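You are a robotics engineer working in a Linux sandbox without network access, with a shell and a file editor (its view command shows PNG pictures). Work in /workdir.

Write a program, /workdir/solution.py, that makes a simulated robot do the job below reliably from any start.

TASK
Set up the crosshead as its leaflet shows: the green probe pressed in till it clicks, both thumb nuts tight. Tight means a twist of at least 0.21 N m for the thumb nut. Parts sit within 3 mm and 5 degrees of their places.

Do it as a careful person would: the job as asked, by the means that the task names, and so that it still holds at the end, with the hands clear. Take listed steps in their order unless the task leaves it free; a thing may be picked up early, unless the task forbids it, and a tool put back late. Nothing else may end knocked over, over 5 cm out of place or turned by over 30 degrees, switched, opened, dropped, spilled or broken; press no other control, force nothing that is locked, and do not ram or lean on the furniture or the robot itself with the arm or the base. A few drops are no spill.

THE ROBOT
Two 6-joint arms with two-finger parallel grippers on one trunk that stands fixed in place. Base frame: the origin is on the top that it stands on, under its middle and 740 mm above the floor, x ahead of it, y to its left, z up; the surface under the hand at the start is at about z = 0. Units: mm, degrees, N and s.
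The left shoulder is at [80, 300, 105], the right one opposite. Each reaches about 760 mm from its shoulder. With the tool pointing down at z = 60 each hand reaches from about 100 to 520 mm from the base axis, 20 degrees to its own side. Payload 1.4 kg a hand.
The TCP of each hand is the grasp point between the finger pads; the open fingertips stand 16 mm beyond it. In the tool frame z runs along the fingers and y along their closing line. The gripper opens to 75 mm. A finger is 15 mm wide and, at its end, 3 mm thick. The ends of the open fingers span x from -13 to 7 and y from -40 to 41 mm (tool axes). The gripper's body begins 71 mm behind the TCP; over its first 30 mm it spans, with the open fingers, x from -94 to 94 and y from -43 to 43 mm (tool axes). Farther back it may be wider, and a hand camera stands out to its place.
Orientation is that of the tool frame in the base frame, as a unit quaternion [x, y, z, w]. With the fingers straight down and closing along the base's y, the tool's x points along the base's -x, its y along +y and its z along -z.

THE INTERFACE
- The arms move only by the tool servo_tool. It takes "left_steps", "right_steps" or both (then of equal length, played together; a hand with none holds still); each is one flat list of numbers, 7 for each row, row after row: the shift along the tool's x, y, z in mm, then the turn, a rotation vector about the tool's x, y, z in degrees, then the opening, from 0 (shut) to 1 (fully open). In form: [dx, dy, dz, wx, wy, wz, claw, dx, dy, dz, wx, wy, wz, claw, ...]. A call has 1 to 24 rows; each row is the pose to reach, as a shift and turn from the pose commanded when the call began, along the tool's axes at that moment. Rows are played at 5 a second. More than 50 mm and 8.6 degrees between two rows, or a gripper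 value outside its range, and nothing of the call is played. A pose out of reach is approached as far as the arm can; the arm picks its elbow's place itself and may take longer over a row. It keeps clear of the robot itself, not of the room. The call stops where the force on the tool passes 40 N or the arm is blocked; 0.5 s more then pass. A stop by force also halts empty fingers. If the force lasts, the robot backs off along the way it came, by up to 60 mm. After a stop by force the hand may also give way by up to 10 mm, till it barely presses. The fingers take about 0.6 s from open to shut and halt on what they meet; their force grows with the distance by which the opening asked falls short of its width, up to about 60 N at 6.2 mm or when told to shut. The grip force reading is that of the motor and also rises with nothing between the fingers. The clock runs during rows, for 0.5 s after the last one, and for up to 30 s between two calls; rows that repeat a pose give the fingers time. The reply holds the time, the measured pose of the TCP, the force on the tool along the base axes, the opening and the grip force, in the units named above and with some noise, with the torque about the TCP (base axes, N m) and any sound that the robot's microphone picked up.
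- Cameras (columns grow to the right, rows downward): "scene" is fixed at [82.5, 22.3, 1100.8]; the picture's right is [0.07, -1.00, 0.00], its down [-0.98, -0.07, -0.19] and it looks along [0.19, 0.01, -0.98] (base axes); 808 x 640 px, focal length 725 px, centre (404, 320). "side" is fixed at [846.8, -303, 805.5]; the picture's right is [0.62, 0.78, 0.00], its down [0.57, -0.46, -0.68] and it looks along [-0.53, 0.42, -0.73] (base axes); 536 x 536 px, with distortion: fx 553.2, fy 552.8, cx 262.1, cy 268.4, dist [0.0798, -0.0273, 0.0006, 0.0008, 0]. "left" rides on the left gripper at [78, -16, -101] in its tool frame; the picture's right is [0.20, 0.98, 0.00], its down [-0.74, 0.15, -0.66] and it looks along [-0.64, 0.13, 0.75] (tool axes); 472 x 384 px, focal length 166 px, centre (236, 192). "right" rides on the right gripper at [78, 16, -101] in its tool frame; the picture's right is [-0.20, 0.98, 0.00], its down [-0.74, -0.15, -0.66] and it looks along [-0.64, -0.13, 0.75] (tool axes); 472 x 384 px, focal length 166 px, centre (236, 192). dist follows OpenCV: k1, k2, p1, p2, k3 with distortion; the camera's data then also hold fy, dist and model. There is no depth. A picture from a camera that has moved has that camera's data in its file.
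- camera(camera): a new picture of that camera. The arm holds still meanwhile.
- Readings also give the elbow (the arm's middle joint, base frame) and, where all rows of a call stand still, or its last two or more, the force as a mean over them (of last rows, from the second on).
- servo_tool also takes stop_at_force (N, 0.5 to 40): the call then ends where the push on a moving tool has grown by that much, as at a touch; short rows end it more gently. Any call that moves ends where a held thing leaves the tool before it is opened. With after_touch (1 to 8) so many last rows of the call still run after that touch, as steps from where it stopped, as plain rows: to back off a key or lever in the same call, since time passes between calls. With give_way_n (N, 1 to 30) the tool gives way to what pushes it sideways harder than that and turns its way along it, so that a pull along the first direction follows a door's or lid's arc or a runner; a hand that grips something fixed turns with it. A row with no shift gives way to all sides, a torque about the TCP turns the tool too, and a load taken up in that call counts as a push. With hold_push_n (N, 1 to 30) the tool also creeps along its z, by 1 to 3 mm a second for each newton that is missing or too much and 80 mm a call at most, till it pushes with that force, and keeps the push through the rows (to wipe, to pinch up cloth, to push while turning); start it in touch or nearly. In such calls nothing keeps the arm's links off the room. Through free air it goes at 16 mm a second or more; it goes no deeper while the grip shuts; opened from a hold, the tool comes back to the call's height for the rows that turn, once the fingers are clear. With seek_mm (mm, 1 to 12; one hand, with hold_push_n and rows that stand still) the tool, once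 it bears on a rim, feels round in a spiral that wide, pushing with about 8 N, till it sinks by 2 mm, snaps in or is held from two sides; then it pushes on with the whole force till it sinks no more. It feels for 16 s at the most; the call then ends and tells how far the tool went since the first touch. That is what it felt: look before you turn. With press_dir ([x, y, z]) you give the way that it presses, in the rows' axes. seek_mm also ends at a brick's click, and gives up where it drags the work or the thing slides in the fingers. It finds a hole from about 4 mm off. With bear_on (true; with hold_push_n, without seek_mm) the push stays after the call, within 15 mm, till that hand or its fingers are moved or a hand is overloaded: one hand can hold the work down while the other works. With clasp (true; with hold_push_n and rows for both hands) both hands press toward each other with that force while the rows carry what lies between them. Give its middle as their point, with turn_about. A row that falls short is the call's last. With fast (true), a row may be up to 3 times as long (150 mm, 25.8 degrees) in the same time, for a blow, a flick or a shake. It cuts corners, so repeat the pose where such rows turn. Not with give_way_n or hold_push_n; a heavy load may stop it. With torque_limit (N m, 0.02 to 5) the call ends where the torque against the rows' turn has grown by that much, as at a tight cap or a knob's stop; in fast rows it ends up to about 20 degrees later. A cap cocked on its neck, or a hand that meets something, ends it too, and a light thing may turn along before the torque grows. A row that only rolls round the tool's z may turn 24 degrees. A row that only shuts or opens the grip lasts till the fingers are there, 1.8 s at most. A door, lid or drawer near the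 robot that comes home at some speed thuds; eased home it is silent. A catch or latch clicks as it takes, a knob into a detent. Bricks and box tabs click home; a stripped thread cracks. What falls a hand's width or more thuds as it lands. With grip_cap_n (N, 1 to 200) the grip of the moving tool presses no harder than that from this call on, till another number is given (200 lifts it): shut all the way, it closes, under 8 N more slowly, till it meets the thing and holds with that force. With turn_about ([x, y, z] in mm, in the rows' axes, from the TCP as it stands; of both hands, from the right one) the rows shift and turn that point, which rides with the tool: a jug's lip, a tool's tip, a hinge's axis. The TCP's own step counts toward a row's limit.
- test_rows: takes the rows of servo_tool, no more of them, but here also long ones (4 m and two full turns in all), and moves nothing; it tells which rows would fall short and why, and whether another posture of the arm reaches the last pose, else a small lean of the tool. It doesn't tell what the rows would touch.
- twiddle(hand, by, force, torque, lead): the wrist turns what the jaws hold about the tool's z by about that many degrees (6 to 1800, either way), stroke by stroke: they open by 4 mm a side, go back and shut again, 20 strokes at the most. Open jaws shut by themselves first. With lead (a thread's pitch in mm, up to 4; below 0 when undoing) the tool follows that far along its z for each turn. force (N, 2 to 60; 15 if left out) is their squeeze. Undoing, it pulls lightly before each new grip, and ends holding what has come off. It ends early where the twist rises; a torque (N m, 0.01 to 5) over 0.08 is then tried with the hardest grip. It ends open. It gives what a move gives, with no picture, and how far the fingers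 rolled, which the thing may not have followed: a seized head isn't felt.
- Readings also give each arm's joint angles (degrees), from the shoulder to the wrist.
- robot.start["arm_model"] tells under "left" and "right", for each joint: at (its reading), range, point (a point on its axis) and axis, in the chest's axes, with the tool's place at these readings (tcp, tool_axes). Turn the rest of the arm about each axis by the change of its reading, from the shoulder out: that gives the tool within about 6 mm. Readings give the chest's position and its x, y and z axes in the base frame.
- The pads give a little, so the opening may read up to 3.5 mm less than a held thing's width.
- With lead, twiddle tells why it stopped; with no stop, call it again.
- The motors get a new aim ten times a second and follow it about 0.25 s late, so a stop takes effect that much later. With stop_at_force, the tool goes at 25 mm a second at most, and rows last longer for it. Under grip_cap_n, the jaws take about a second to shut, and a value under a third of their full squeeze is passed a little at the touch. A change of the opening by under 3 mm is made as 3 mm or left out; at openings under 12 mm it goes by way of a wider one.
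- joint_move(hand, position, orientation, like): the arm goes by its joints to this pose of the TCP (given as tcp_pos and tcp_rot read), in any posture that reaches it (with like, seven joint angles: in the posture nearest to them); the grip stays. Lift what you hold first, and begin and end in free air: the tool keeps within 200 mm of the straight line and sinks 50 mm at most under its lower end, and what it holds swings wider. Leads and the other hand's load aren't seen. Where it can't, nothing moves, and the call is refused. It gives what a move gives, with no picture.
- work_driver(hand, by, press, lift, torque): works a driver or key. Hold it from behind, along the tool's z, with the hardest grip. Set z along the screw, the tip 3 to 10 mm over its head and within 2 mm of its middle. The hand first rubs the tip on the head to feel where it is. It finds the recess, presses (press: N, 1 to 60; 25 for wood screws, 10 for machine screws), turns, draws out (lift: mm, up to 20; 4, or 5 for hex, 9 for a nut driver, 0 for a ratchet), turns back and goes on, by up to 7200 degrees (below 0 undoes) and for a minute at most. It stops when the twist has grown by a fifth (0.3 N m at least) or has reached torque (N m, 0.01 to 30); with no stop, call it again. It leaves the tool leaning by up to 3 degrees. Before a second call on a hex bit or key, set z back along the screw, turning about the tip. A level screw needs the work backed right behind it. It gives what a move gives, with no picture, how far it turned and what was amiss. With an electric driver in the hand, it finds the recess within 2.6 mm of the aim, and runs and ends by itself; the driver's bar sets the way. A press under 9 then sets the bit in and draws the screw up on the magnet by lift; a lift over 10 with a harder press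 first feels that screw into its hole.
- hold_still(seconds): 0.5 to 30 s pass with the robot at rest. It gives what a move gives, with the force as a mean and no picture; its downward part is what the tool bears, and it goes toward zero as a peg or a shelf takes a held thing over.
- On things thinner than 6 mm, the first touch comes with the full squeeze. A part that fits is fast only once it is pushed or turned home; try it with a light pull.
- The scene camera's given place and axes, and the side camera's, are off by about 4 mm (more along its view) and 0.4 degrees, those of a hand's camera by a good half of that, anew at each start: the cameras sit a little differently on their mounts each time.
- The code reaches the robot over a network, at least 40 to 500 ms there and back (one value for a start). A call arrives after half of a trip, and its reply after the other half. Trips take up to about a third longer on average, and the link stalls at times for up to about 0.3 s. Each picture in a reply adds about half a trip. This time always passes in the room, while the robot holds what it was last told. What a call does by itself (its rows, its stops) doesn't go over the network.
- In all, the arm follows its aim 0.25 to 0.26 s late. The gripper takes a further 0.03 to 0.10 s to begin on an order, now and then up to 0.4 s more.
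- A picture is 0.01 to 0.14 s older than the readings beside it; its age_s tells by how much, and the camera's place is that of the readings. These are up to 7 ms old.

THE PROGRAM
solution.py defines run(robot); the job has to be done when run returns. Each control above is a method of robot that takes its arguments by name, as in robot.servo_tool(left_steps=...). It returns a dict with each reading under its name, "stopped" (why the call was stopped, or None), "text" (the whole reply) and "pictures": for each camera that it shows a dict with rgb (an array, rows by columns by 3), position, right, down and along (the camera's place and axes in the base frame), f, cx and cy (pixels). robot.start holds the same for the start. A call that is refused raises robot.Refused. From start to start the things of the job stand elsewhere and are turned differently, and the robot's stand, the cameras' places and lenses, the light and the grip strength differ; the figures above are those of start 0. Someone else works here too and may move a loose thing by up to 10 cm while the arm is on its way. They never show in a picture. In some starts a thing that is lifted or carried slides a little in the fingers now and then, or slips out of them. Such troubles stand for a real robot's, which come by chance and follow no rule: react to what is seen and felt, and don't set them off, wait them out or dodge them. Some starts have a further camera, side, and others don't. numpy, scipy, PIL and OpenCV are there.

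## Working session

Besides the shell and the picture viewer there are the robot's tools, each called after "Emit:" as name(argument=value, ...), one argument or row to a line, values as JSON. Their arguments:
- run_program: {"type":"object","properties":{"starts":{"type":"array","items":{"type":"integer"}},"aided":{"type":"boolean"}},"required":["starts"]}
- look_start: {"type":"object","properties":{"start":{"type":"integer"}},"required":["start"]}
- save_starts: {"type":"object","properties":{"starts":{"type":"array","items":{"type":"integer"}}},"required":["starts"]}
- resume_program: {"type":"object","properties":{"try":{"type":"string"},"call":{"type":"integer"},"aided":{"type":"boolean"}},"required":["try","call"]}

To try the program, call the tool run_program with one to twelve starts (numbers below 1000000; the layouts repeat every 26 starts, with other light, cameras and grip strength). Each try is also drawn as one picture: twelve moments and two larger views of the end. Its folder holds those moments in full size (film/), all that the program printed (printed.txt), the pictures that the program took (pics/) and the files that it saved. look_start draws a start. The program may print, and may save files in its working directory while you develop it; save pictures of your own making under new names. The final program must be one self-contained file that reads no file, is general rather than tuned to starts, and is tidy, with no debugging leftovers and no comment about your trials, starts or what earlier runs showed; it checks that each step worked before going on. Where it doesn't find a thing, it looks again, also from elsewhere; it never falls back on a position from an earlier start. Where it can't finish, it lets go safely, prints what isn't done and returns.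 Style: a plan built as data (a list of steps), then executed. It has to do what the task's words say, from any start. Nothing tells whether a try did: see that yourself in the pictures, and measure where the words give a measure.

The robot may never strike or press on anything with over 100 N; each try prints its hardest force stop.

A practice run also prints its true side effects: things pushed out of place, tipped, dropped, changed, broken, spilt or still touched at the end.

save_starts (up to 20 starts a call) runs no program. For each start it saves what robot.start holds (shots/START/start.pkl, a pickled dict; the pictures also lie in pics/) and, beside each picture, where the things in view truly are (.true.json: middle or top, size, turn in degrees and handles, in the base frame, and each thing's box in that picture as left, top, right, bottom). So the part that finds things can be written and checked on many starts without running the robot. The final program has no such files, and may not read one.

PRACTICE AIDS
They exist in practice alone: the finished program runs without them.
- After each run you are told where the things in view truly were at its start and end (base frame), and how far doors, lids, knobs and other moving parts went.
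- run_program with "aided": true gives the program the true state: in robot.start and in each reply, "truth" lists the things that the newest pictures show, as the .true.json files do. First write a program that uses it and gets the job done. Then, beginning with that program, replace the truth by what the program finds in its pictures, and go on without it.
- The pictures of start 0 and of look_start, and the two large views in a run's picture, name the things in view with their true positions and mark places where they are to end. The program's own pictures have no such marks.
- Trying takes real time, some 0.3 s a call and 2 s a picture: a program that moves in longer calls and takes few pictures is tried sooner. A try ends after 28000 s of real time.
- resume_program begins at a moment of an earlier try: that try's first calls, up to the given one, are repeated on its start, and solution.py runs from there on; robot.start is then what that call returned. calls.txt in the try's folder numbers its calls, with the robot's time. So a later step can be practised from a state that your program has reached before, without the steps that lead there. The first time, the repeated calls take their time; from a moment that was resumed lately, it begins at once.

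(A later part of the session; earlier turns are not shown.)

View /workdir/tmp/ov0.png

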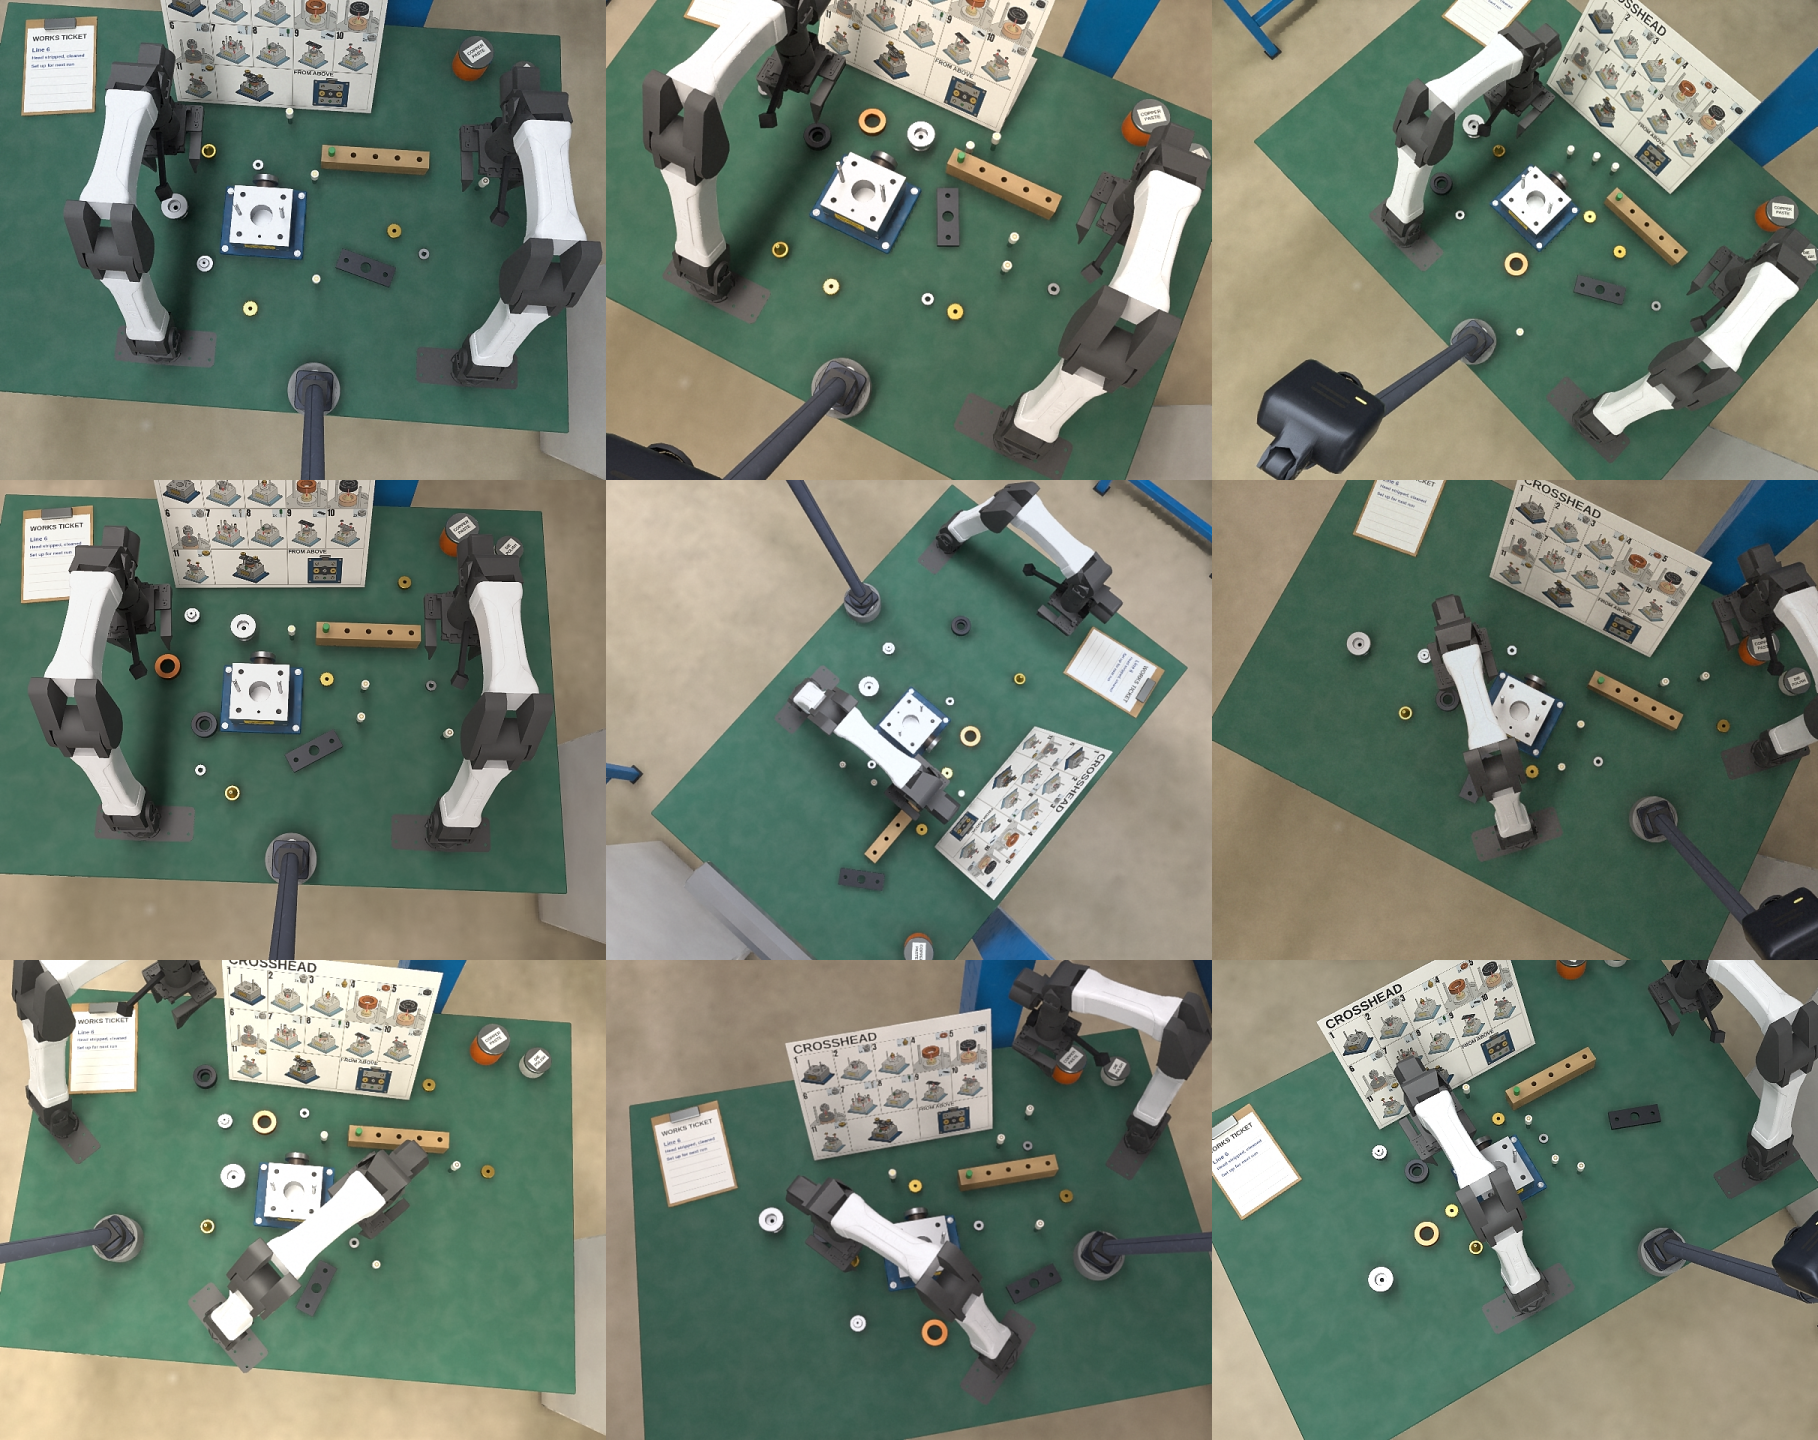

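View /workdir/tmp/ov1.png

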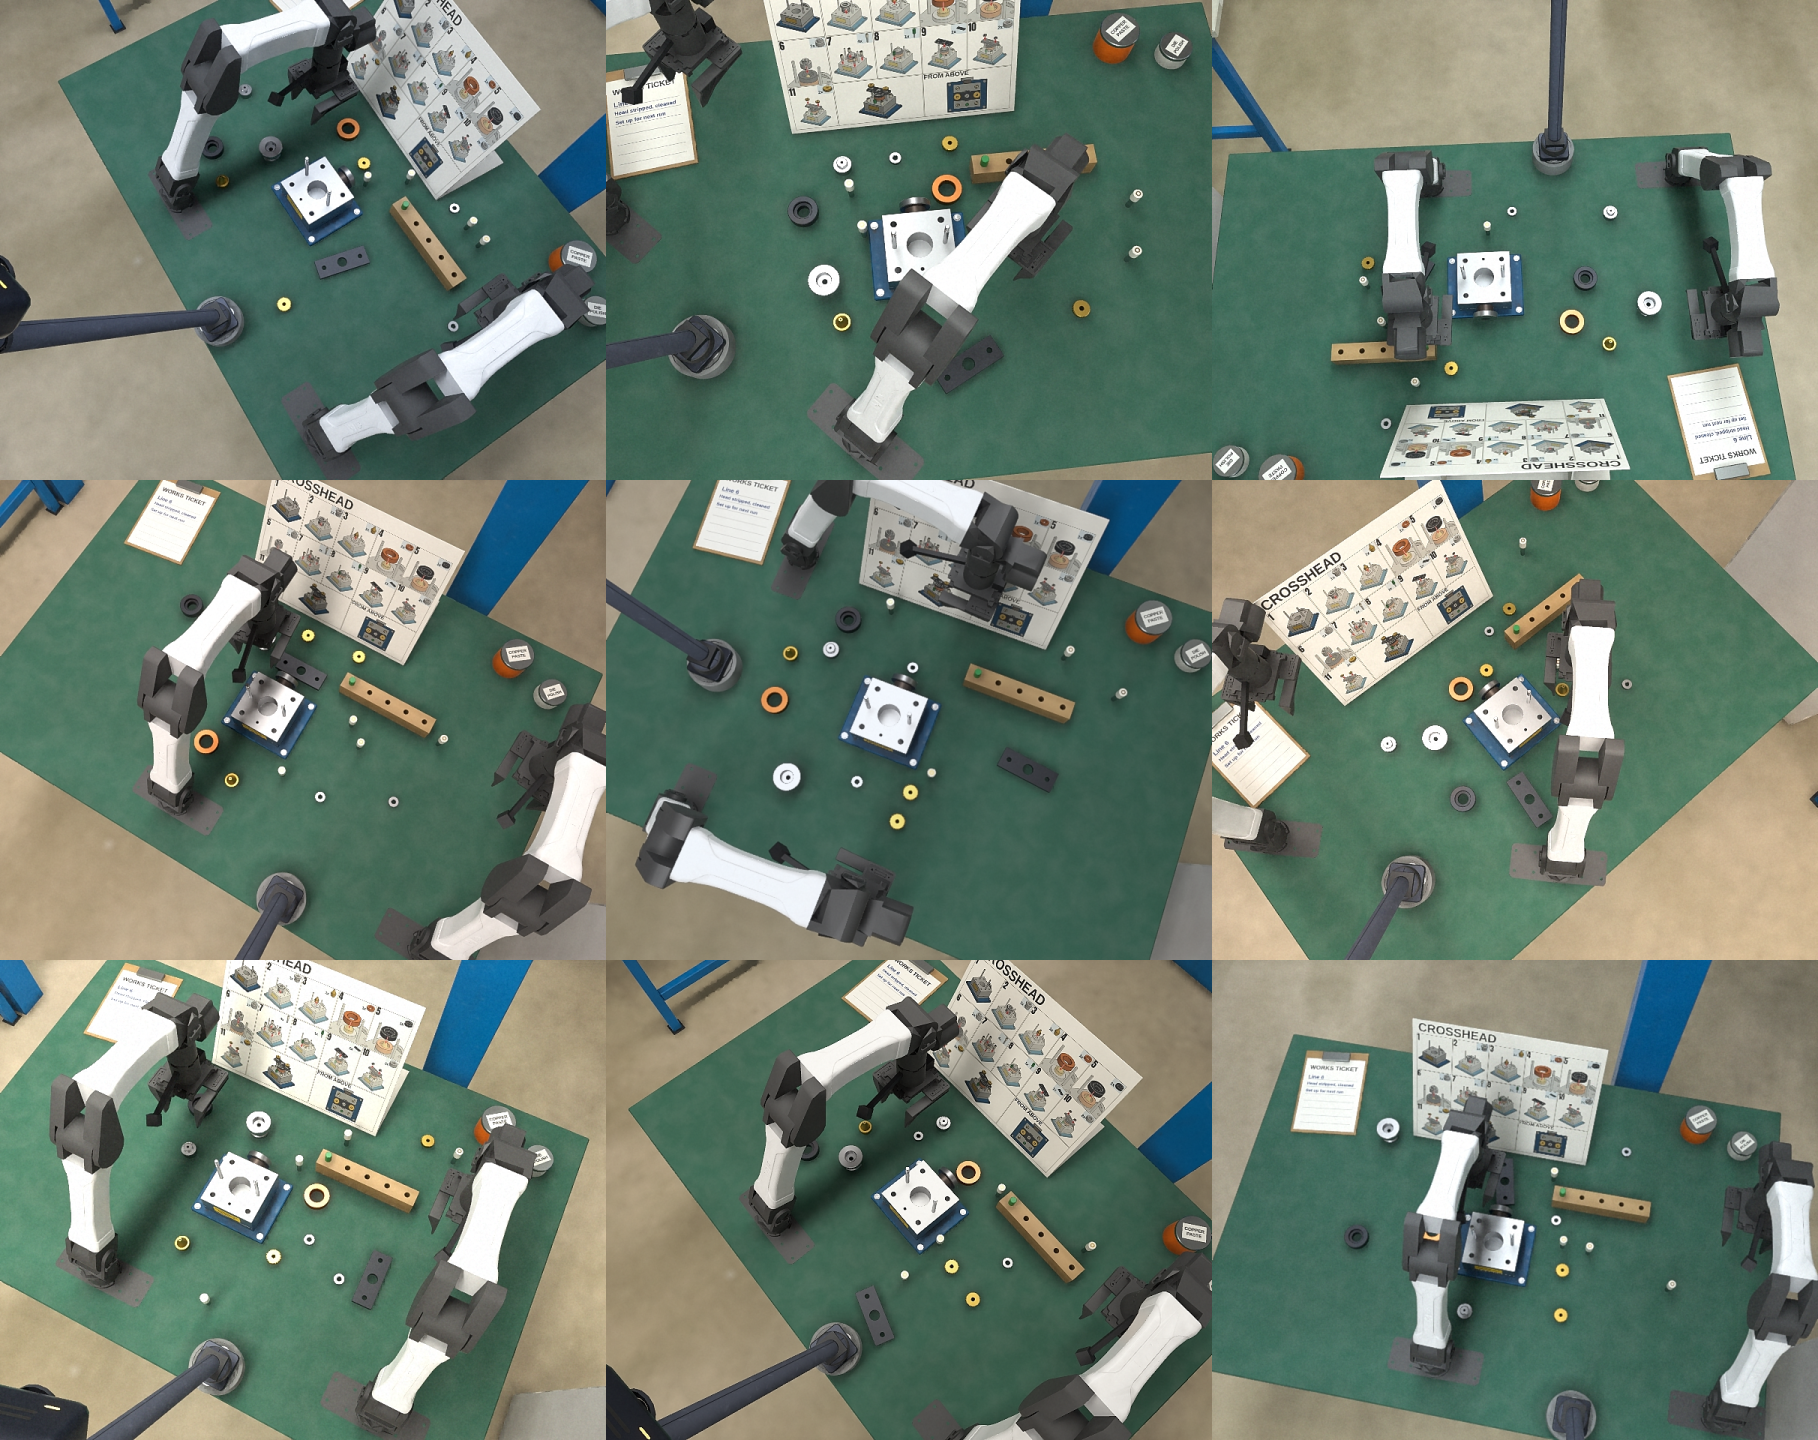

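View /workdir/tmp/ov2.png

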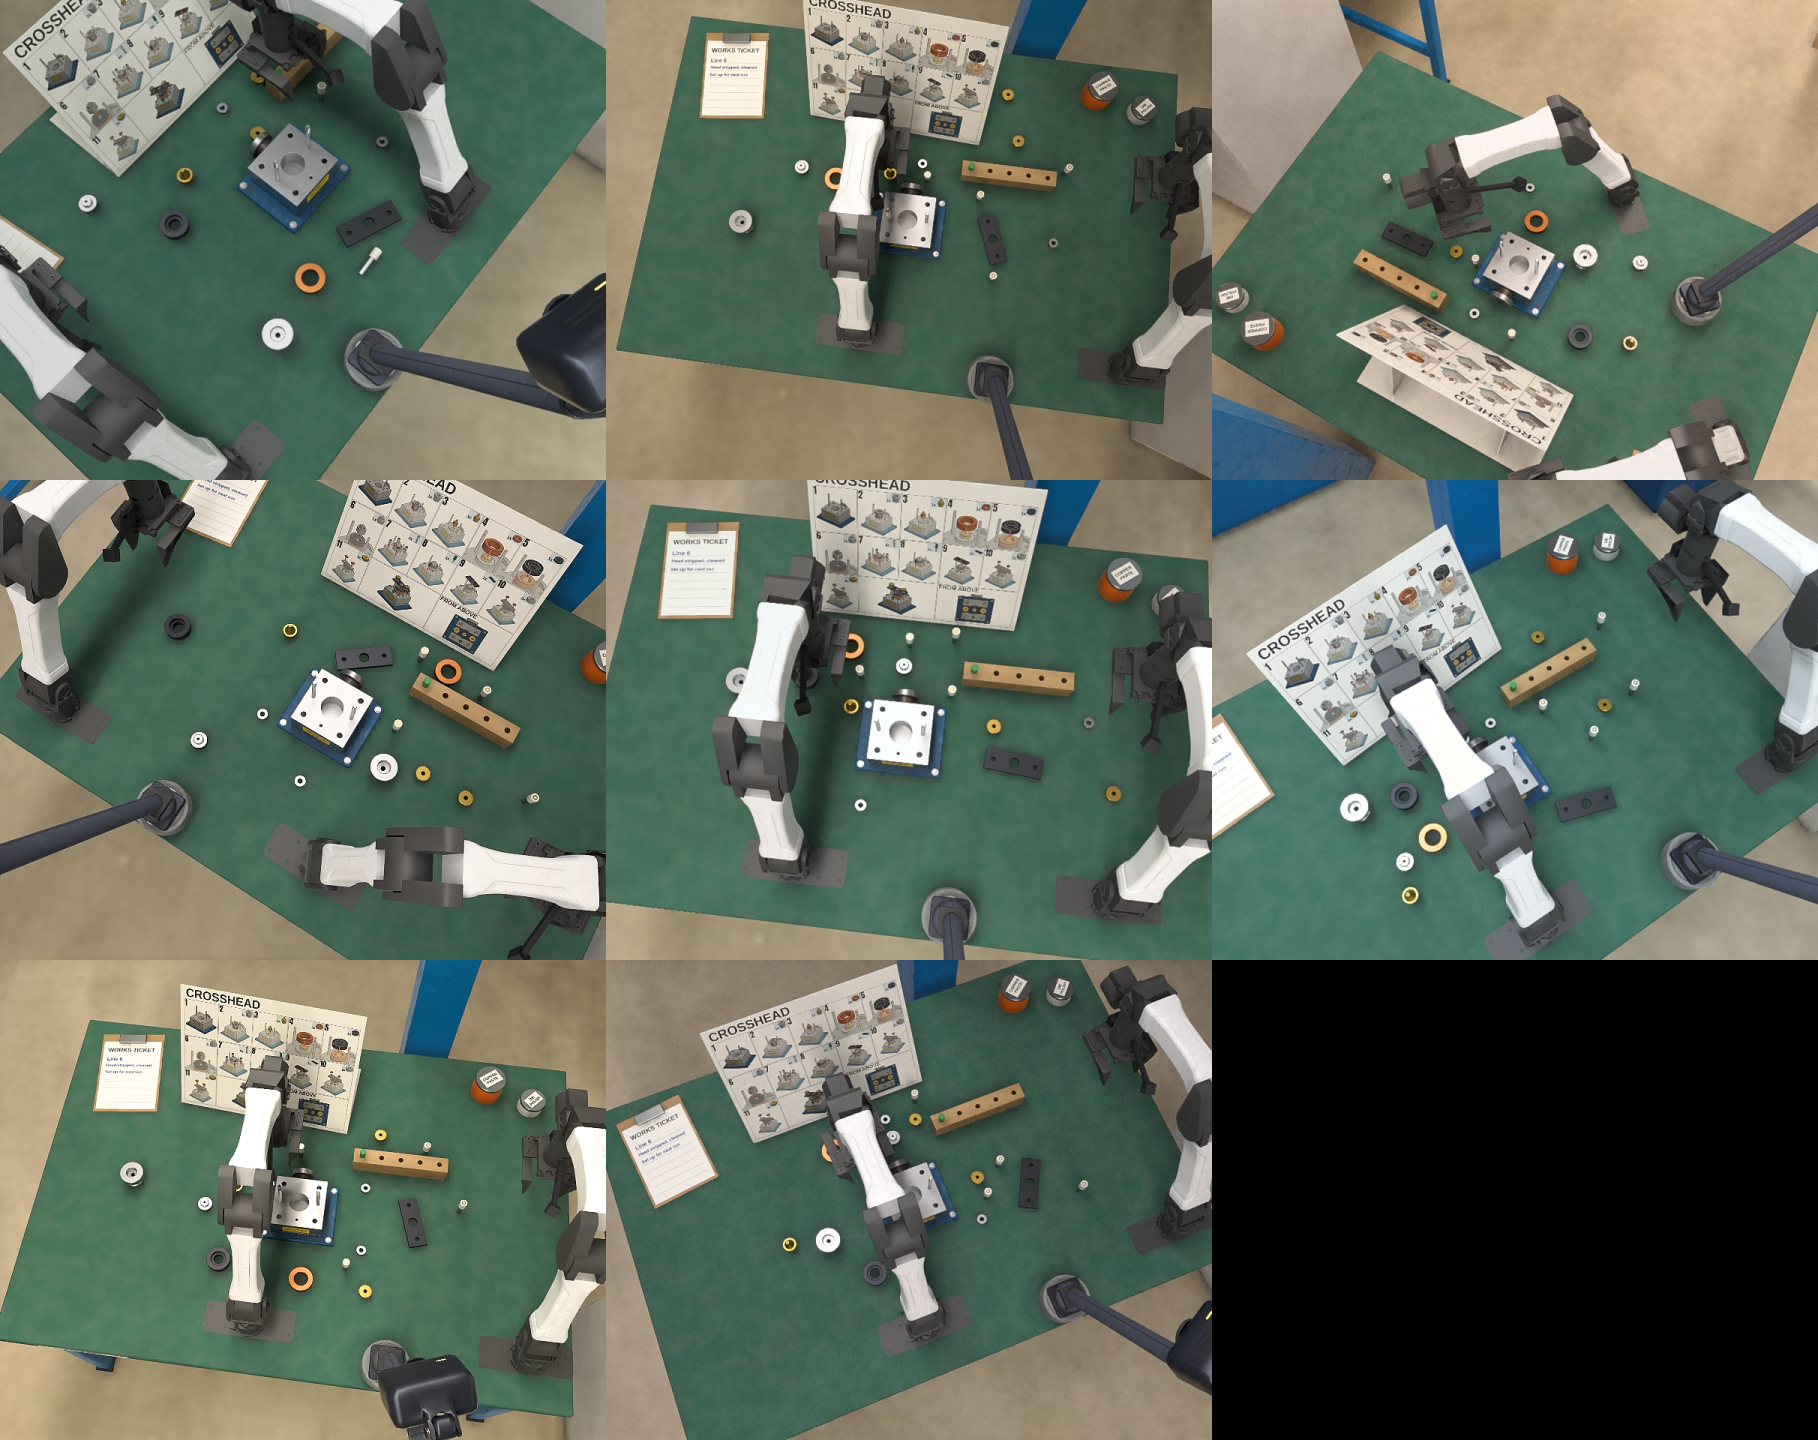

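```bash
cd /workdir; python3 -c "
import cv2
a=cv2.imread('shots/22/pics/000_scene.png')[0:210,260:600]
cv2.imwrite('tmp/a.png',cv2.resize(a,None,fx=4.5,fy=4.5,interpolation=cv2.INTER_CUBIC))
import json
for s in (1,13,18):
  for t in json.load(open(f'shots/{s}/pics/000_scene.true.json'))['things']:
    if t['tilt'] or 'leaf' in t['name']: print(s,t)
import glob
for f in glob.glob('shots/*/pics/*.true.json'):
  for t in json.load(open(f))['things']:
    if t['tilt'] and 'leaf' not in t['name']: print(f,t)
"
```

```text
1 {'name': 'crosshead leaflet', 'centre': [675.0, 164.0, 133.0], 'size': [420.0, 193.0, 265.0], 'yaw': -91.0, 'tilt': 0, 'foot_top_z': [0.0, 265.0], 'box': [283, 0, 599, 177]}
13 {'name': 'crosshead leaflet', 'centre': [409.0, 381.0, 133.0], 'size': [420.0, 193.0, 265.0], 'yaw': 1.0, 'tilt': 0, 'foot_top_z': [0.0, 265.0], 'box': [337, 0, 671, 226]}
18 {'name': 'cartridge heater', 'centre': [114.0, -136.0, 7.0], 'size': [16.0, 16.0, 58.0], 'yaw': -178.0, 'tilt': 85, 'foot_top_z': [-5.0, 19.0], 'box': [478, 330, 509, 368]}
shots/18/pics/000_side.true.json {'name': 'cartridge heater', 'centre': [114.0, -136.0, 7.0], 'size': [16.0, 16.0, 58.0], 'yaw': -178.0, 'tilt': 85, 'foot_top_z': [-5.0, 19.0], 'box': [384, 367, 410, 394]}
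shots/18/pics/000_scene.true.json {'name': 'cartridge heater', 'centre': [114.0, -136.0, 7.0], 'size': [16.0, 16.0, 58.0], 'yaw': -178.0, 'tilt': 85, 'foot_top_z': [-5.0, 19.0], 'box': [478, 330, 509, 368]}
shots/18/pics/000_right.true.json {'name': 'cartridge heater', 'centre': [114.0, -136.0, 7.0], 'size': [16.0, 16.0, 58.0], 'yaw': -178.0, 'tilt': 85, 'foot_top_z': [-5.0, 19.0]}
shots/18/pics/000_left.true.json {'name': 'cartridge heater', 'centre': [114.0, -136.0, 7.0], 'size': [16.0, 16.0, 58.0], 'yaw': -178.0, 'tilt': 85, 'foot_top_z': [-5.0, 19.0]}
```

View /workdir/tmp/a.png

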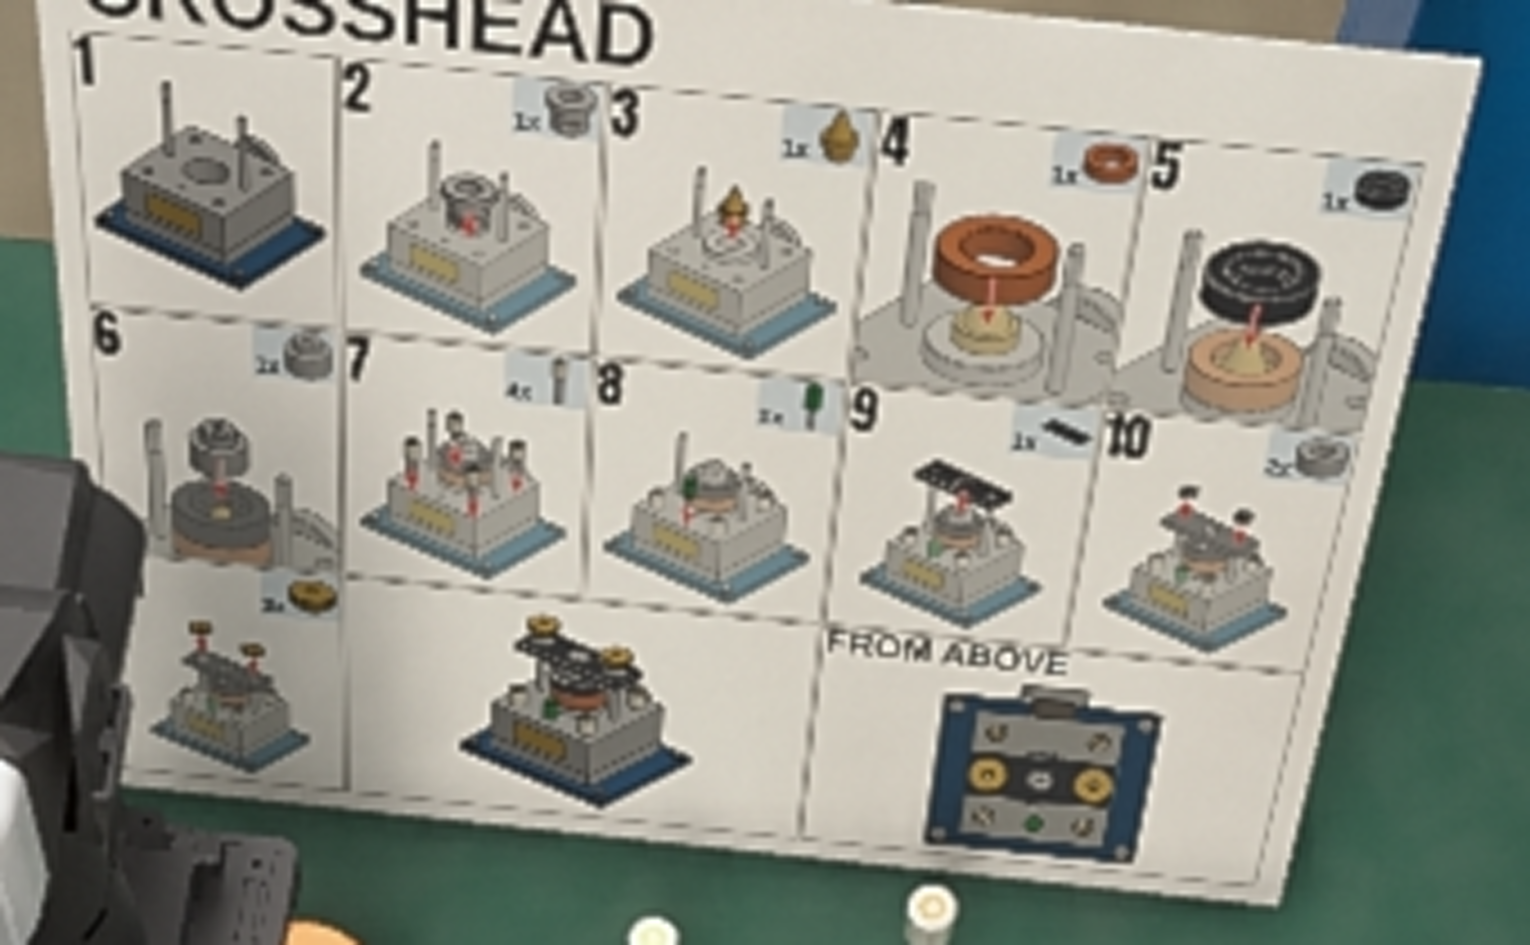

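```bash
cd /workdir; cat > tmp/reach.py <<'E'
import pickle, json, numpy as np, glob
for s in range(26):
    d=pickle.load(open(f'shots/{s}/start.pkl','rb'))
    T={}
    for f in glob.glob(f'shots/{s}/pics/*.true.json'):
        for t in json.load(open(f))['things']:
            T[(t['name'],tuple(t['centre']))]=t
    pr=[t for t in T.values() if t['name']=='heat probe'][0]
    a=np.radians(pr['yaw']+90); R=np.array([[np.cos(a),-np.sin(a)],[np.sin(a),np.cos(a)]])
    blk=np.array(pr['centre'][:2])+R@[-160,140]
    sh={'L':np.array(d['arm_model']['left']['point'][0][:2]),'R':np.array(d['arm_model']['right']['point'][0][:2])}
    dl={h:np.linalg.norm(blk-sh[h]) for h in sh}
    main=min(dl,key=dl.get); oth='L' if main=='R' else 'R'
    out=[]
    for t in T.values():
        if t['name'].split()[-1] in('tin','leaflet','clipboard'): continue
        r={h:np.linalg.norm(np.array(t['centre'][:2])-sh[h]) for h in sh}
        if r[main]>450 or r[main]<170: out.append(f"{t['name'].split()[-1]} {r[main]:.0f}/{r[oth]:.0f}")
    print(s,blk.round(),main,f"{dl[main]:.0f}/{dl[oth]:.0f}",'|',', '.join(out), '| tcp',np.round(d['left_tcp_pos']),np.round(d['right_tcp_pos']),d['chest position'])
E
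python3 tmp/reach.py
cat > solution.py <<'E'
import time, os, numpy as np
def run(robot):
    print(os.getcwd(), [a for a in dir(robot) if not a.startswith('_')])
    t=time.time()
    r=robot.servo_tool(left_steps=[0,0,-20,0,0,0,1, 0,0,-40,0,0,0,1])
    print(time.time()-t, r.keys(), type(r['pictures']), list(r['pictures'].keys())); print(r['text'])
    t=time.time()
    r=robot.camera(camera='left')
    print(time.time()-t, r.keys(), list(r['pictures'].keys())); print(r['text'])
    print(r.get('truth'))
    t=time.time()
    r=robot.test_rows(left_steps=[0,0,-100,0,0,0,1, 0,0,-200,0,0,0,1])
    print(time.time()-t, r)
    t=time.time()
    r=robot.hold_still(seconds=1)
    print(time.time()-t, r['text'])
    t=time.time()
    r=robot.servo_tool(left_steps=[0,0,20,0,0,0,1, 0,0,40,0,0,0,1]+[0,0,40,0,0,0,1]*10)
    print(time.time()-t); print(r['text'])
E
```

```text
0 [310. 135.] L 300/502 | carrier 465/781, collar 553/241, heater 536/626, heater 453/486, heater 719/370, nut 517/308, probe 511/505 | tcp [398. 296. 113.] [ 398. -297.  120.] [0.1, 0.1, 105.0]
1 [310. 135.] L 300/502 | sleeve 478/577, guider 135/532, plate 452/412, collar 624/272, heater 534/290, heater 539/528, heater 592/543, heater 553/343, probe 511/505 | tcp [398. 296. 114.] [ 396. -297.  121.] [0.1, -0.0, 105.1]
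2 [310. 135.] L 300/502 | carrier 147/643, die 502/898, plate 481/289, collar 138/553, collar 615/300, heater 491/603, heater 523/580, nut 512/386, probe 511/505 | tcp [399. 296. 103.] [ 400. -297.  120.] [0.0, -0.0, 105.1]
3 [310.  85.] L 330/459 | sleeve 453/591, die 451/697, collar 153/506, collar 660/308, heater 527/333, heater 495/515, heater 486/281, heater 638/197, nut 757/547, nut 477/393, probe 542/478 | tcp [397. 297. 113.] [ 398. -297.  119.] [0.0, -0.0, 104.9]
4 [ 310. -165.] R 284/528 | guider 581/446, ring 454/563, carrier 468/254, plate 502/962, heater 119/566, heater 487/715, nut 468/810 | tcp [398. 296. 110.] [ 399. -296.  117.] [-0.1, 0.1, 105.0]
5 [315. 230.] L 264/588 | sleeve 560/963, die 458/814, plate 158/662, heater 551/225, heater 476/287, nut 532/116, nut 145/539 | tcp [398. 299. 118.] [ 307. -297.  125.] [0.0, 0.0, 104.8]
6 [ 336. -180.] R 301/554 | ring 463/464, carrier 570/344, die 458/375, collar 507/556, heater 463/600, heater 603/891, nut 709/847, nut 669/973, probe 506/675 | tcp [399. 296. 115.] [ 398. -296.  120.] [0.0, -0.0, 104.9]
7 [315. 230.] L 264/588 | sleeve 569/861, ring 142/654, carrier 459/753, collar 481/262, heater 474/329, heater 553/265, heater 451/580 | tcp [399. 300. 119.] [ 307. -297.  125.] [-0.0, -0.1, 104.9]
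8 [310. 235.] L 258/591 | guider 157/663, die 469/858, plate 483/298, collar 108/590, heater 488/682, probe 458/569 | tcp [394. 297. 123.] [ 397. -296.  126.] [-0.1, 0.1, 105.0]
9 [310. 135.] L 300/502 | guider 107/587, carrier 144/679, collar 673/355, collar 633/572, heater 688/530, heater 660/548, heater 530/585, probe 511/505 | tcp [398. 296. 104.] [ 398. -296.  119.] [0.1, 0.0, 105.0]
10 [ 336. -180.] R 301/554 | ring 450/607, die 478/426, collar 495/524, heater 543/922, heater 616/933, nut 540/628, probe 506/675 | tcp [306. 297. 127.] [ 398. -297.  119.] [-0.1, -0.0, 105.1]
11 [ 310. -165.] R 284/528 | sleeve 588/350, guider 569/464, ring 478/458, collar 567/890, heater 483/789, nut 451/713 | tcp [399. 297. 103.] [ 398. -296.  118.] [-0.1, -0.2, 105.0]
12 [310. 235.] L 258/591 | guider 125/525, ring 140/628, carrier 459/915, collar 470/298, heater 588/426, nut 477/721, nut 521/640, probe 458/569 | tcp [398. 296. 112.] [ 398. -296.  119.] [0.1, -0.1, 105.1]
13 [365.  10.] L 421/435 | sleeve 487/226, plate 662/693, collar 509/353, heater 553/500, heater 601/838, heater 727/902, nut 608/428, nut 565/456, probe 464/647 | tcp [398. 297. 124.] [ 398. -297.  119.] [0.1, -0.1, 104.9]
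14 [ 336. -180.] R 301/554 | plate 147/543, collar 536/641, heater 511/835, heater 719/842, nut 578/711, probe 506/675 | tcp [306. 297. 127.] [ 399. -297.  119.] [0.0, 0.0, 105.2]
15 [310. 135.] L 300/502 | guider 166/498, ring 461/441, plate 543/251, collar 476/258, heater 455/515, heater 576/557, heater 771/548, nut 739/577, probe 511/505 | tcp [399. 296. 110.] [ 398. -296.  119.] [-0.1, -0.0, 105.0]
16 [310. 135.] L 300/502 | collar 511/385, heater 672/486, heater 493/531, nut 457/292, probe 511/505 | tcp [398. 296. 112.] [ 399. -297.  119.] [-0.1, -0.2, 104.9]
17 [310. 235.] L 258/591 | sleeve 551/968, guider 453/780, die 120/571, collar 653/617, heater 492/624, heater 530/277, probe 458/569 | tcp [398. 297. 110.] [ 398. -296.  117.] [0.1, 0.1, 105.1]
18 [ 310. -165.] R 284/528 | guider 493/545, carrier 502/454, die 665/556, plate 146/504, collar 480/685, heater 576/945, nut 459/752 | tcp [397. 297. 112.] [ 399. -296.  118.] [0.0, -0.0, 105.1]
19 [310. 235.] L 258/591 | carrier 134/663, collar 498/322, heater 615/471, nut 681/700, nut 595/580, probe 458/569 | tcp [398. 296. 107.] [ 400. -296.  116.] [-0.1, 0.2, 105.0]
20 [ 336. -180.] R 301/554 | plate 518/817, collar 453/587, heater 554/938, nut 470/881, probe 506/675 | tcp [399. 296. 110.] [ 398. -296.  118.] [0.1, 0.1, 105.0]
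21 [ 310. -165.] R 284/528 | guider 478/489, ring 473/789, carrier 563/283, collar 163/506, heater 469/738, heater 473/849 | tcp [398. 297. 114.] [ 188. -629.  120.] [0.1, -0.1, 105.2]
22 [310. 135.] L 300/502 | plate 470/310, collar 646/344, collar 167/504, heater 450/495, heater 552/592, heater 494/633, nut 633/201, nut 473/392, probe 511/505 | tcp [398. 296. 113.] [ 399. -296.  119.] [0.2, -0.0, 105.2]
23 [310. 235.] L 258/591 | heater 644/472, heater 508/333, nut 459/377, nut 600/570, probe 458/569 | tcp [397. 296. 112.] [ 398. -296.  119.] [-0.0, -0.0, 105.0]
24 [310. 235.] L 258/591 | ring 145/511, carrier 155/701, heater 573/514, heater 544/353, nut 545/603, probe 458/569 | tcp [397. 296. 120.] [ 398. -297.  126.] [-0.1, 0.0, 105.0]
25 [310. 235.] L 258/591 | carrier 156/675, collar 481/693, heater 518/650, heater 464/222, nut 472/629, probe 458/569 | tcp [398. 296. 112.] [ 399. -297.  119.] [0.1, 0.2, 105.1]
```

Emit:
run_program(
  starts=[0],
  aided=true,
)

```text
start 0: the program ran to its end; ended at 6 s after 5 calls; force stops 0; side effects: none; picture: runs/004_start0/film.png
truly, at the start (base frame, mm): flow sleeve middle [339.0, 306.0, 20.0], turned -126.0 degrees; brass guider middle [468.0, 252.0, 22.0], turned -176.0 degrees; melt ring middle [242.0, 438.0, 8.0], turned 2.0 degrees; die carrier middle [524.0, 328.0, 11.0], turned 9.0 degrees; nosed die middle [230.0, 236.0, 13.0], turned -85.0 degrees; clamp plate middle [245.0, -90.0, 5.0], turned -106.0 degrees; thrust collar middle [448.0, 147.0, 5.0], turned 154.0 degrees; thrust collar middle [282.0, -207.0, 5.0], turned 37.0 degrees; cartridge heater middle [552.0, 87.0, 29.0], turned -161.0 degrees; cartridge heater middle [210.0, 9.0, 29.0], turned -168.0 degrees; cartridge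 heater middle [421.0, 26.0, 29.0], turned 98.0 degrees; cartridge heater middle [430.0, -316.0, 29.0], turned 170.0 degrees; thumb nut middle [325.0, -144.0, 7.0], turned 171.0 degrees; thumb nut middle [146.0, 137.0, 7.0], turned -137.0 degrees; heat probe middle [470.0, -5.0, 45.0], turned -90.0 degrees; die polish tin middle [680.0, -405.0, 18.0], turned -42.0 degrees
truly, at the end (base frame, mm): flow sleeve middle [339.0, 306.0, 20.0], turned -126.0 degrees; brass guider middle [468.0, 252.0, 22.0], turned -176.0 degrees; melt ring middle [242.0, 438.0, 8.0], turned 2.0 degrees; die carrier middle [524.0, 328.0, 11.0], turned 9.0 degrees; nosed die middle [230.0, 236.0, 13.0], turned -85.0 degrees; clamp plate middle [245.0, -90.0, 5.0], turned -106.0 degrees; thrust collar middle [448.0, 147.0, 5.0], turned 154.0 degrees; thrust collar middle [282.0, -207.0, 5.0], turned 37.0 degrees; cartridge heater middle [552.0, 87.0, 29.0], turned -161.0 degrees; cartridge heater middle [210.0, 9.0, 29.0], turned -168.0 degrees; cartridge heater middle [421.0, 26.0, 29.0], turned 98.0 degrees; cartridge heater middle [430.0, -316.0, 29.0], turned 170.0 degrees; thumb nut middle [325.0, -144.0, 7.0], turned 171.0 degrees; thumb nut middle [146.0, 137.0, 7.0], turned -137.0 degrees; heat probe middle [470.0, -5.0, 45.0], turned -90.0 degrees; die polish tin middle [680.0, -405.0, 18.0], turned -42.0 degrees
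 [0.0, 58.0]}, {'name': 'cartridge heater', 'centre': [421.0, 26.0, 29.0], 'size': [16.0, 16.0, 58.0], 'yaw': 98.0, 'tilt': 0, 'foot_top_z': [0.0, 58.0]}, {'name': 'cartridge heater', 'centre': [430.0, -316.0, 29.0], 'size': [16.0, 16.0, 58.0], 'yaw': 170.0, 'tilt': 0, 'foot_top_z': [0.0, 58.0]}, {'name': 'thumb nut', 'centre': [325.0, -144.0, 7.0], 'size': [30.0, 30.0, 14.0], 'yaw': 171.0, 'tilt': 0, 'foot_top_z': [0.0, 14.0]}, {'name': 'thumb nut', 'centre': [146.0, 137.0, 7.0], 'size': [30.0, 30.0, 14.0], 'yaw': -137.0, 'tilt': 0, 'foot_top_z': [0.0, 14.0]}, {'name': 'heat probe', 'centre': [470.0, -5.0, 45.0], 'size': [14.0, 14.0, 46.0], 'yaw': -90.0, 'tilt': 0, 'foot_top_z': [22.0, 68.0]}, {'name': 'die polish tin', 'centre': [680.0, -405.0, 18.0], 'size': [59.0, 59.0, 35.0], 'yaw': -42.0, 'tilt': 0, 'foot_top_z': [0.0, 35.0]}], 'pictures': {}}
1.1058881282806396 clock: 2.7
left_tcp_pos: [398.7, 295.7, 150.2]
left_tcp_rot: [0.0, 1.0, -0.003, -0.003]
left_contact_force: [-1.1, -0.1, 0.2]
left_mean force: [-0.44, 0.14, -0.18]
left_wrist_torque: [-0.02, -0.03, 0.03]
left_width: 75.0
left_finger_force: 0.0
left_joint angles: [0.4, 26.1, 0.0, 66.7, 87.5, 89.6, 0.4]
left_elbow: [196.0, 299.0, 342.1]
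right_tcp_pos: [397.8, -296.8, 120.2]
right_tcp_rot: [0.002, 1.0, 0.003, -0.017]
right_contact_force: [-0.3, -0.3, 0.0]
right_mean force: [-0.03, 0.06, -0.12]
right_wrist_torque: [-0.01, 0.04, 0.02]
right_width: 75.0
right_finger_force: 0.1
right_joint angles: [0.4, 26.6, 0.0, 73.2, 82.2, 89.7, 0.5]
right_elbow: [198.0, -299.1, 341.0]
chest position: [0.1, 0.1, 105.0]
chest axes: [[1.0, 0.0, 0.0], [0.0, 1.0, 0.0], [0.0, 0.0, 1.0]]
1.852024793624878
clock: 5.7
left_tcp_pos: [397.4, 296.0, 111.0]
left_tcp_rot: [0.0, 1.0, -0.004, -0.012]
left_contact_force: [1.1, 0.0, -0.2]
left_mean force: [1.88, 0.12, 0.29]
left_wrist_torque: [0.01, 0.03, 0.0]
left_width: 75.0
left_finger_force: 0.0
left_joint angles: [0.4, 25.9, 0.0, 76.1, 79.4, 89.6, 0.4]
left_elbow: [195.1, 299.0, 342.0]
right_tcp_pos: [397.8, -296.8, 120.2]
right_tcp_rot: [0.002, 1.0, 0.003, -0.017]
right_contact_force: [0.2, -0.1, -0.4]
right_mean force: [0.01, -0.08, -0.07]
right_wrist_torque: [0.0, -0.03, 0.01]
right_width: 75.0
right_finger_force: 0.0
right_joint angles: [0.4, 26.6, 0.0, 73.2, 82.2, 89.7, 0.5]
right_elbow: [198.0, -299.1, 341.0]
left joints allow a turn about the tool's z of: [120.0, -120.0]
chest position: [0.1, 0.1, 105.0]
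chest axes: [[1.0, 0.0, 0.0], [0.0, 1.0, 0.0], [0.0, 0.0, 1.0]]
```

```bash
cd /workdir; ls -R runs/004_start0 | head -40; cat runs/004_start0/calls.txt; cut -c1-700 runs/004_start0/printed.txt | grep -v -E "^(right_|chest)" | head -50
```

```text
runs/004_start0:
calls.txt
film
film.png
pics
printed.txt
solution.py

runs/004_start0/film:
00_0s.png
01_0s.png
02_0s.png
03_6s.png
04_6s.png
05_6s.png
06_6s.png
07_6s.png
08_6s.png
09_6s.png
10_6s.png
11_6s.png

runs/004_start0/pics:
000_left.json
000_left.png
000_right.json
000_right.png
000_scene.json
000_scene.png
000_side.json
000_side.png
002_left.json
002_left.png
1 1.0 s servo_tool
2 1.1 s camera
3 1.1 s test_rows
4 2.7 s hold_still
5 5.7 s servo_tool
/workdir/runs/004_start0 ['Refused', 'start']
0.8120336532592773 dict_keys(['stopped', 'text', 'clock', 'left_tcp_pos', 'left_tcp_rot', 'left_contact_force', 'left_wrist_torque', 'left_width', 'left_finger_force', 'left_joint angles', 'left_elbow', 'right_tcp_pos', 'right_tcp_rot', 'right_contact_force', 'right_wrist_torque', 'right_width', 'right_finger_force', 'right_joint angles', 'right_elbow', "left joints allow a turn about the tool's z of", 'chest position', 'chest axes', 'truth', 'pictures']) <class 'dict'> []
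clock: 1.0
left_tcp_pos: [398.0, 296.5, 149.7]
left_tcp_rot: [-0.001, 1.0, -0.004, -0.003]
left_contact_force: [-5.5, -0.1, -2.8]
left_wrist_torque: [0.02, -0.05, 0.01]
left_width: 75.0
left_finger_force: 0.2
left_joint angles: [0.3, 26.1, 0.0, 66.8, 87.5, 89.6, 0.4]
left_elbow: [196.0, 299.0, 342.1]
left joints allow a turn about the tool's z of: [0.0, 0.0]
0.3721611499786377 dict_keys(['stopped', 'text', 'taken', 'truth', 'pictures']) ['left']
taken
[{'name': 'flow sleeve', 'centre': [339.0, 306.0, 20.0], 'size': [54.0, 54.0, 40.0], 'yaw': -126.0, 'tilt': 0, 'foot_top_z': [0.0, 40.0]}, {'name': 'brass guider', 'centre': [468.0, 252.0, 22.0], 'size': [30.0, 30.0, 43.0], 'yaw': -176.0, 'tilt': 0, 'foot_top_z': [0.0, 43.0]}, {'name': 'melt ring', 'centre': [242.0, 438.0, 8.0], 'size': [54.0, 54.0, 16.0], 'yaw': 2.0, 'tilt': 0, 'foot_top_z': [0.0, 16.0]}, {'name': 'die carrier', 'centre': [524.0, 328.0, 11.0], 'size': [54.0, 54.0, 22.0], 'yaw': 9.0, 'tilt': 0, 'foot_top_z': [0.0, 22.0]}, {'name': 'nosed die', 'centre': [230.0, 236.0, 13.0], 'size': [32.0, 32.0, 26.0], 'yaw': -85.0, 'tilt': 0, 'foot_top_z': [0.0, 26.0]}, {'name': 'clamp plat
0.14314484596252441 {'stopped': None, 'text': 'left hand would fall short: row 1, 2 (row 1: joint 4 at its end (1 is at the shoulder); short by 103.0 mm and 0.0 degrees; no clear posture reaches the last pose from here)', 'left hand would fall short': 'row 1, 2 (row 1: joint 4 at its end (1 is at the shoulder); short by 103.0 mm and 0.0 degrees; no clear posture reaches the last pose from here)', 'truth': [{'name': 'flow sleeve', 'centre': [339.0, 306.0, 20.0], 'size': [54.0, 54.0, 40.0], 'yaw': -126.0, 'tilt': 0, 'foot_top_z': [0.0, 40.0]}, {'name': 'brass guider', 'centre': [468.0, 252.0, 22.0], 'size': [30.0, 30.0, 43.0], 'yaw': -176.0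, 'tilt': 0, 'foot_top_z': [0.0, 43.0]}, {'name': 'mel
1.1058881282806396 clock: 2.7
left_tcp_pos: [398.7, 295.7, 150.2]
left_tcp_rot: [0.0, 1.0, -0.003, -0.003]
left_contact_force: [-1.1, -0.1, 0.2]
left_mean force: [-0.44, 0.14, -0.18]
left_wrist_torque: [-0.02, -0.03, 0.03]
left_width: 75.0
left_finger_force: 0.0
left_joint angles: [0.4, 26.1, 0.0, 66.7, 87.5, 89.6, 0.4]
left_elbow: [196.0, 299.0, 342.1]
1.852024793624878
clock: 5.7
left_tcp_pos: [397.4, 296.0, 111.0]
left_tcp_rot: [0.0, 1.0, -0.004, -0.012]
left_contact_force: [1.1, 0.0, -0.2]
left_mean force: [1.88, 0.12, 0.29]
left_wrist_torque: [0.01, 0.03, 0.0]
left_width: 75.0
left_finger_force: 0.0
left_joint angles: [0.4, 25.9, 0.0, 76.1, 79.4, 89.6, 0.4]
left_elbow: [195.1, 299.0, 342.0]
left joints allow a turn about the tool's z of: [120.0, -120.0]
```

View /workdir/runs/004_start0/film.png

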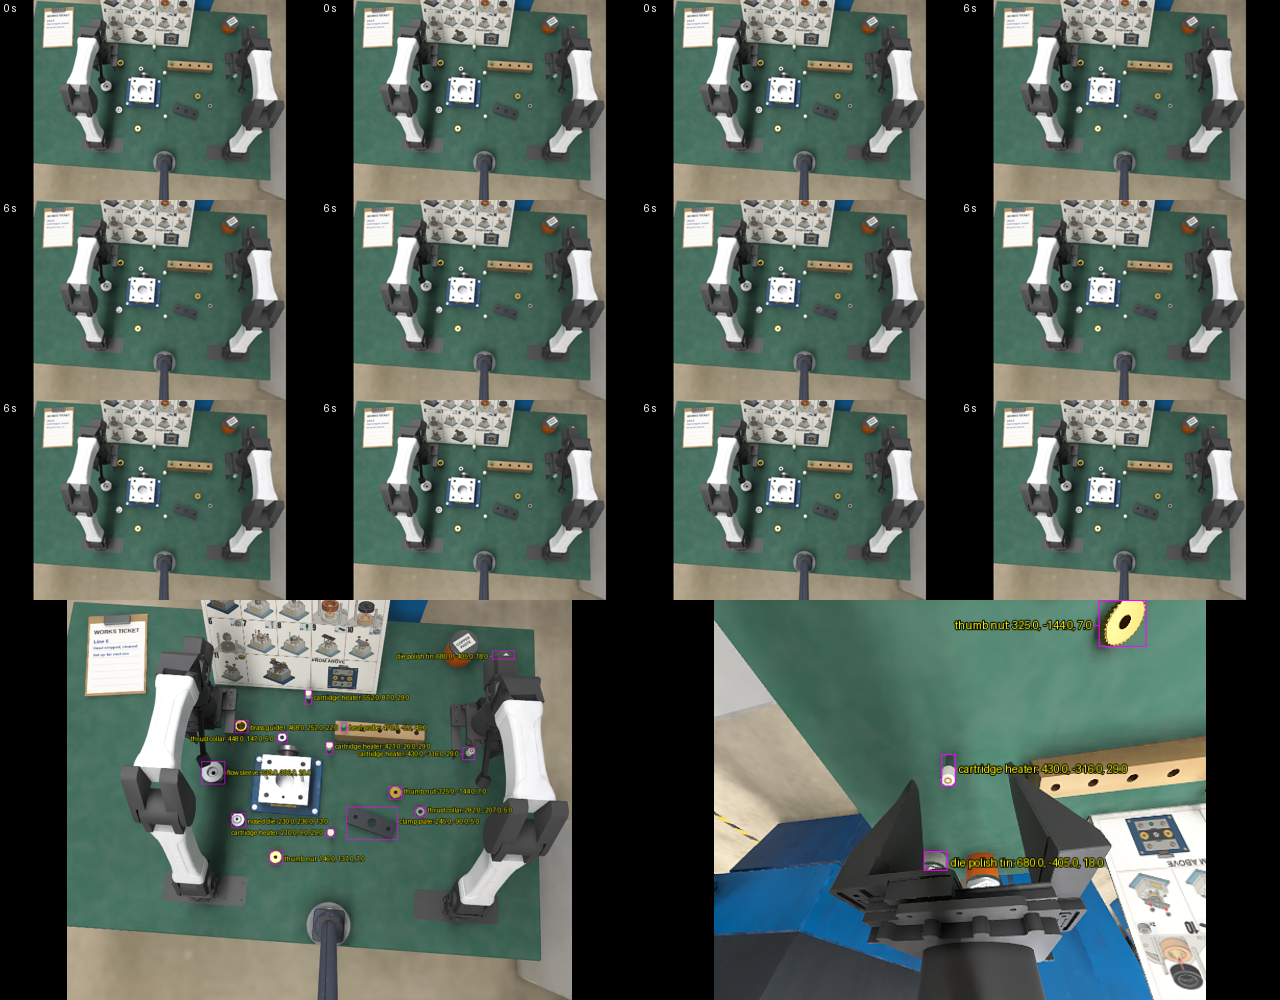

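```bash
cd /workdir; python3 -c "
import cv2, numpy as np, pickle
out=[]
for s in (1,3,15,18,10,23,16,7,0,6,12,24):
    d=pickle.load(open(f'shots/{s}/start.pkl','rb'))
    import json
    pr=[t for f in ('scene','side') for t in json.load(open(f'shots/{s}/pics/000_{f}.true.json'))['things'] if t['name']=='heat probe'][0]
    a=np.radians(pr['yaw']+90); R=np.array([[np.cos(a),-np.sin(a)],[np.sin(a),np.cos(a)]])
    b=np.r_[np.array(pr['centre'][:2])+R@[-160,140],60]
    P=d['pictures']['side']; v=b-P['position']; z=v@P['along']; u=P['cx']+P['f']*(v@P['right'])/z; w=P['cy']+P['f']*(v@P['down'])/z
    k=z/P['f']*2.0
    M=np.array([[k,0,240-k*u],[0,k,240-k*w]])
    out.append(cv2.warpAffine(P['rgb'][:,:,::-1],M,(480,480),flags=cv2.INTER_CUBIC))
cv2.imwrite('tmp/a.png',np.vstack([np.hstack(out[i*4:i*4+4]) for i in range(3)]))
"
```

```text
(no output)
```

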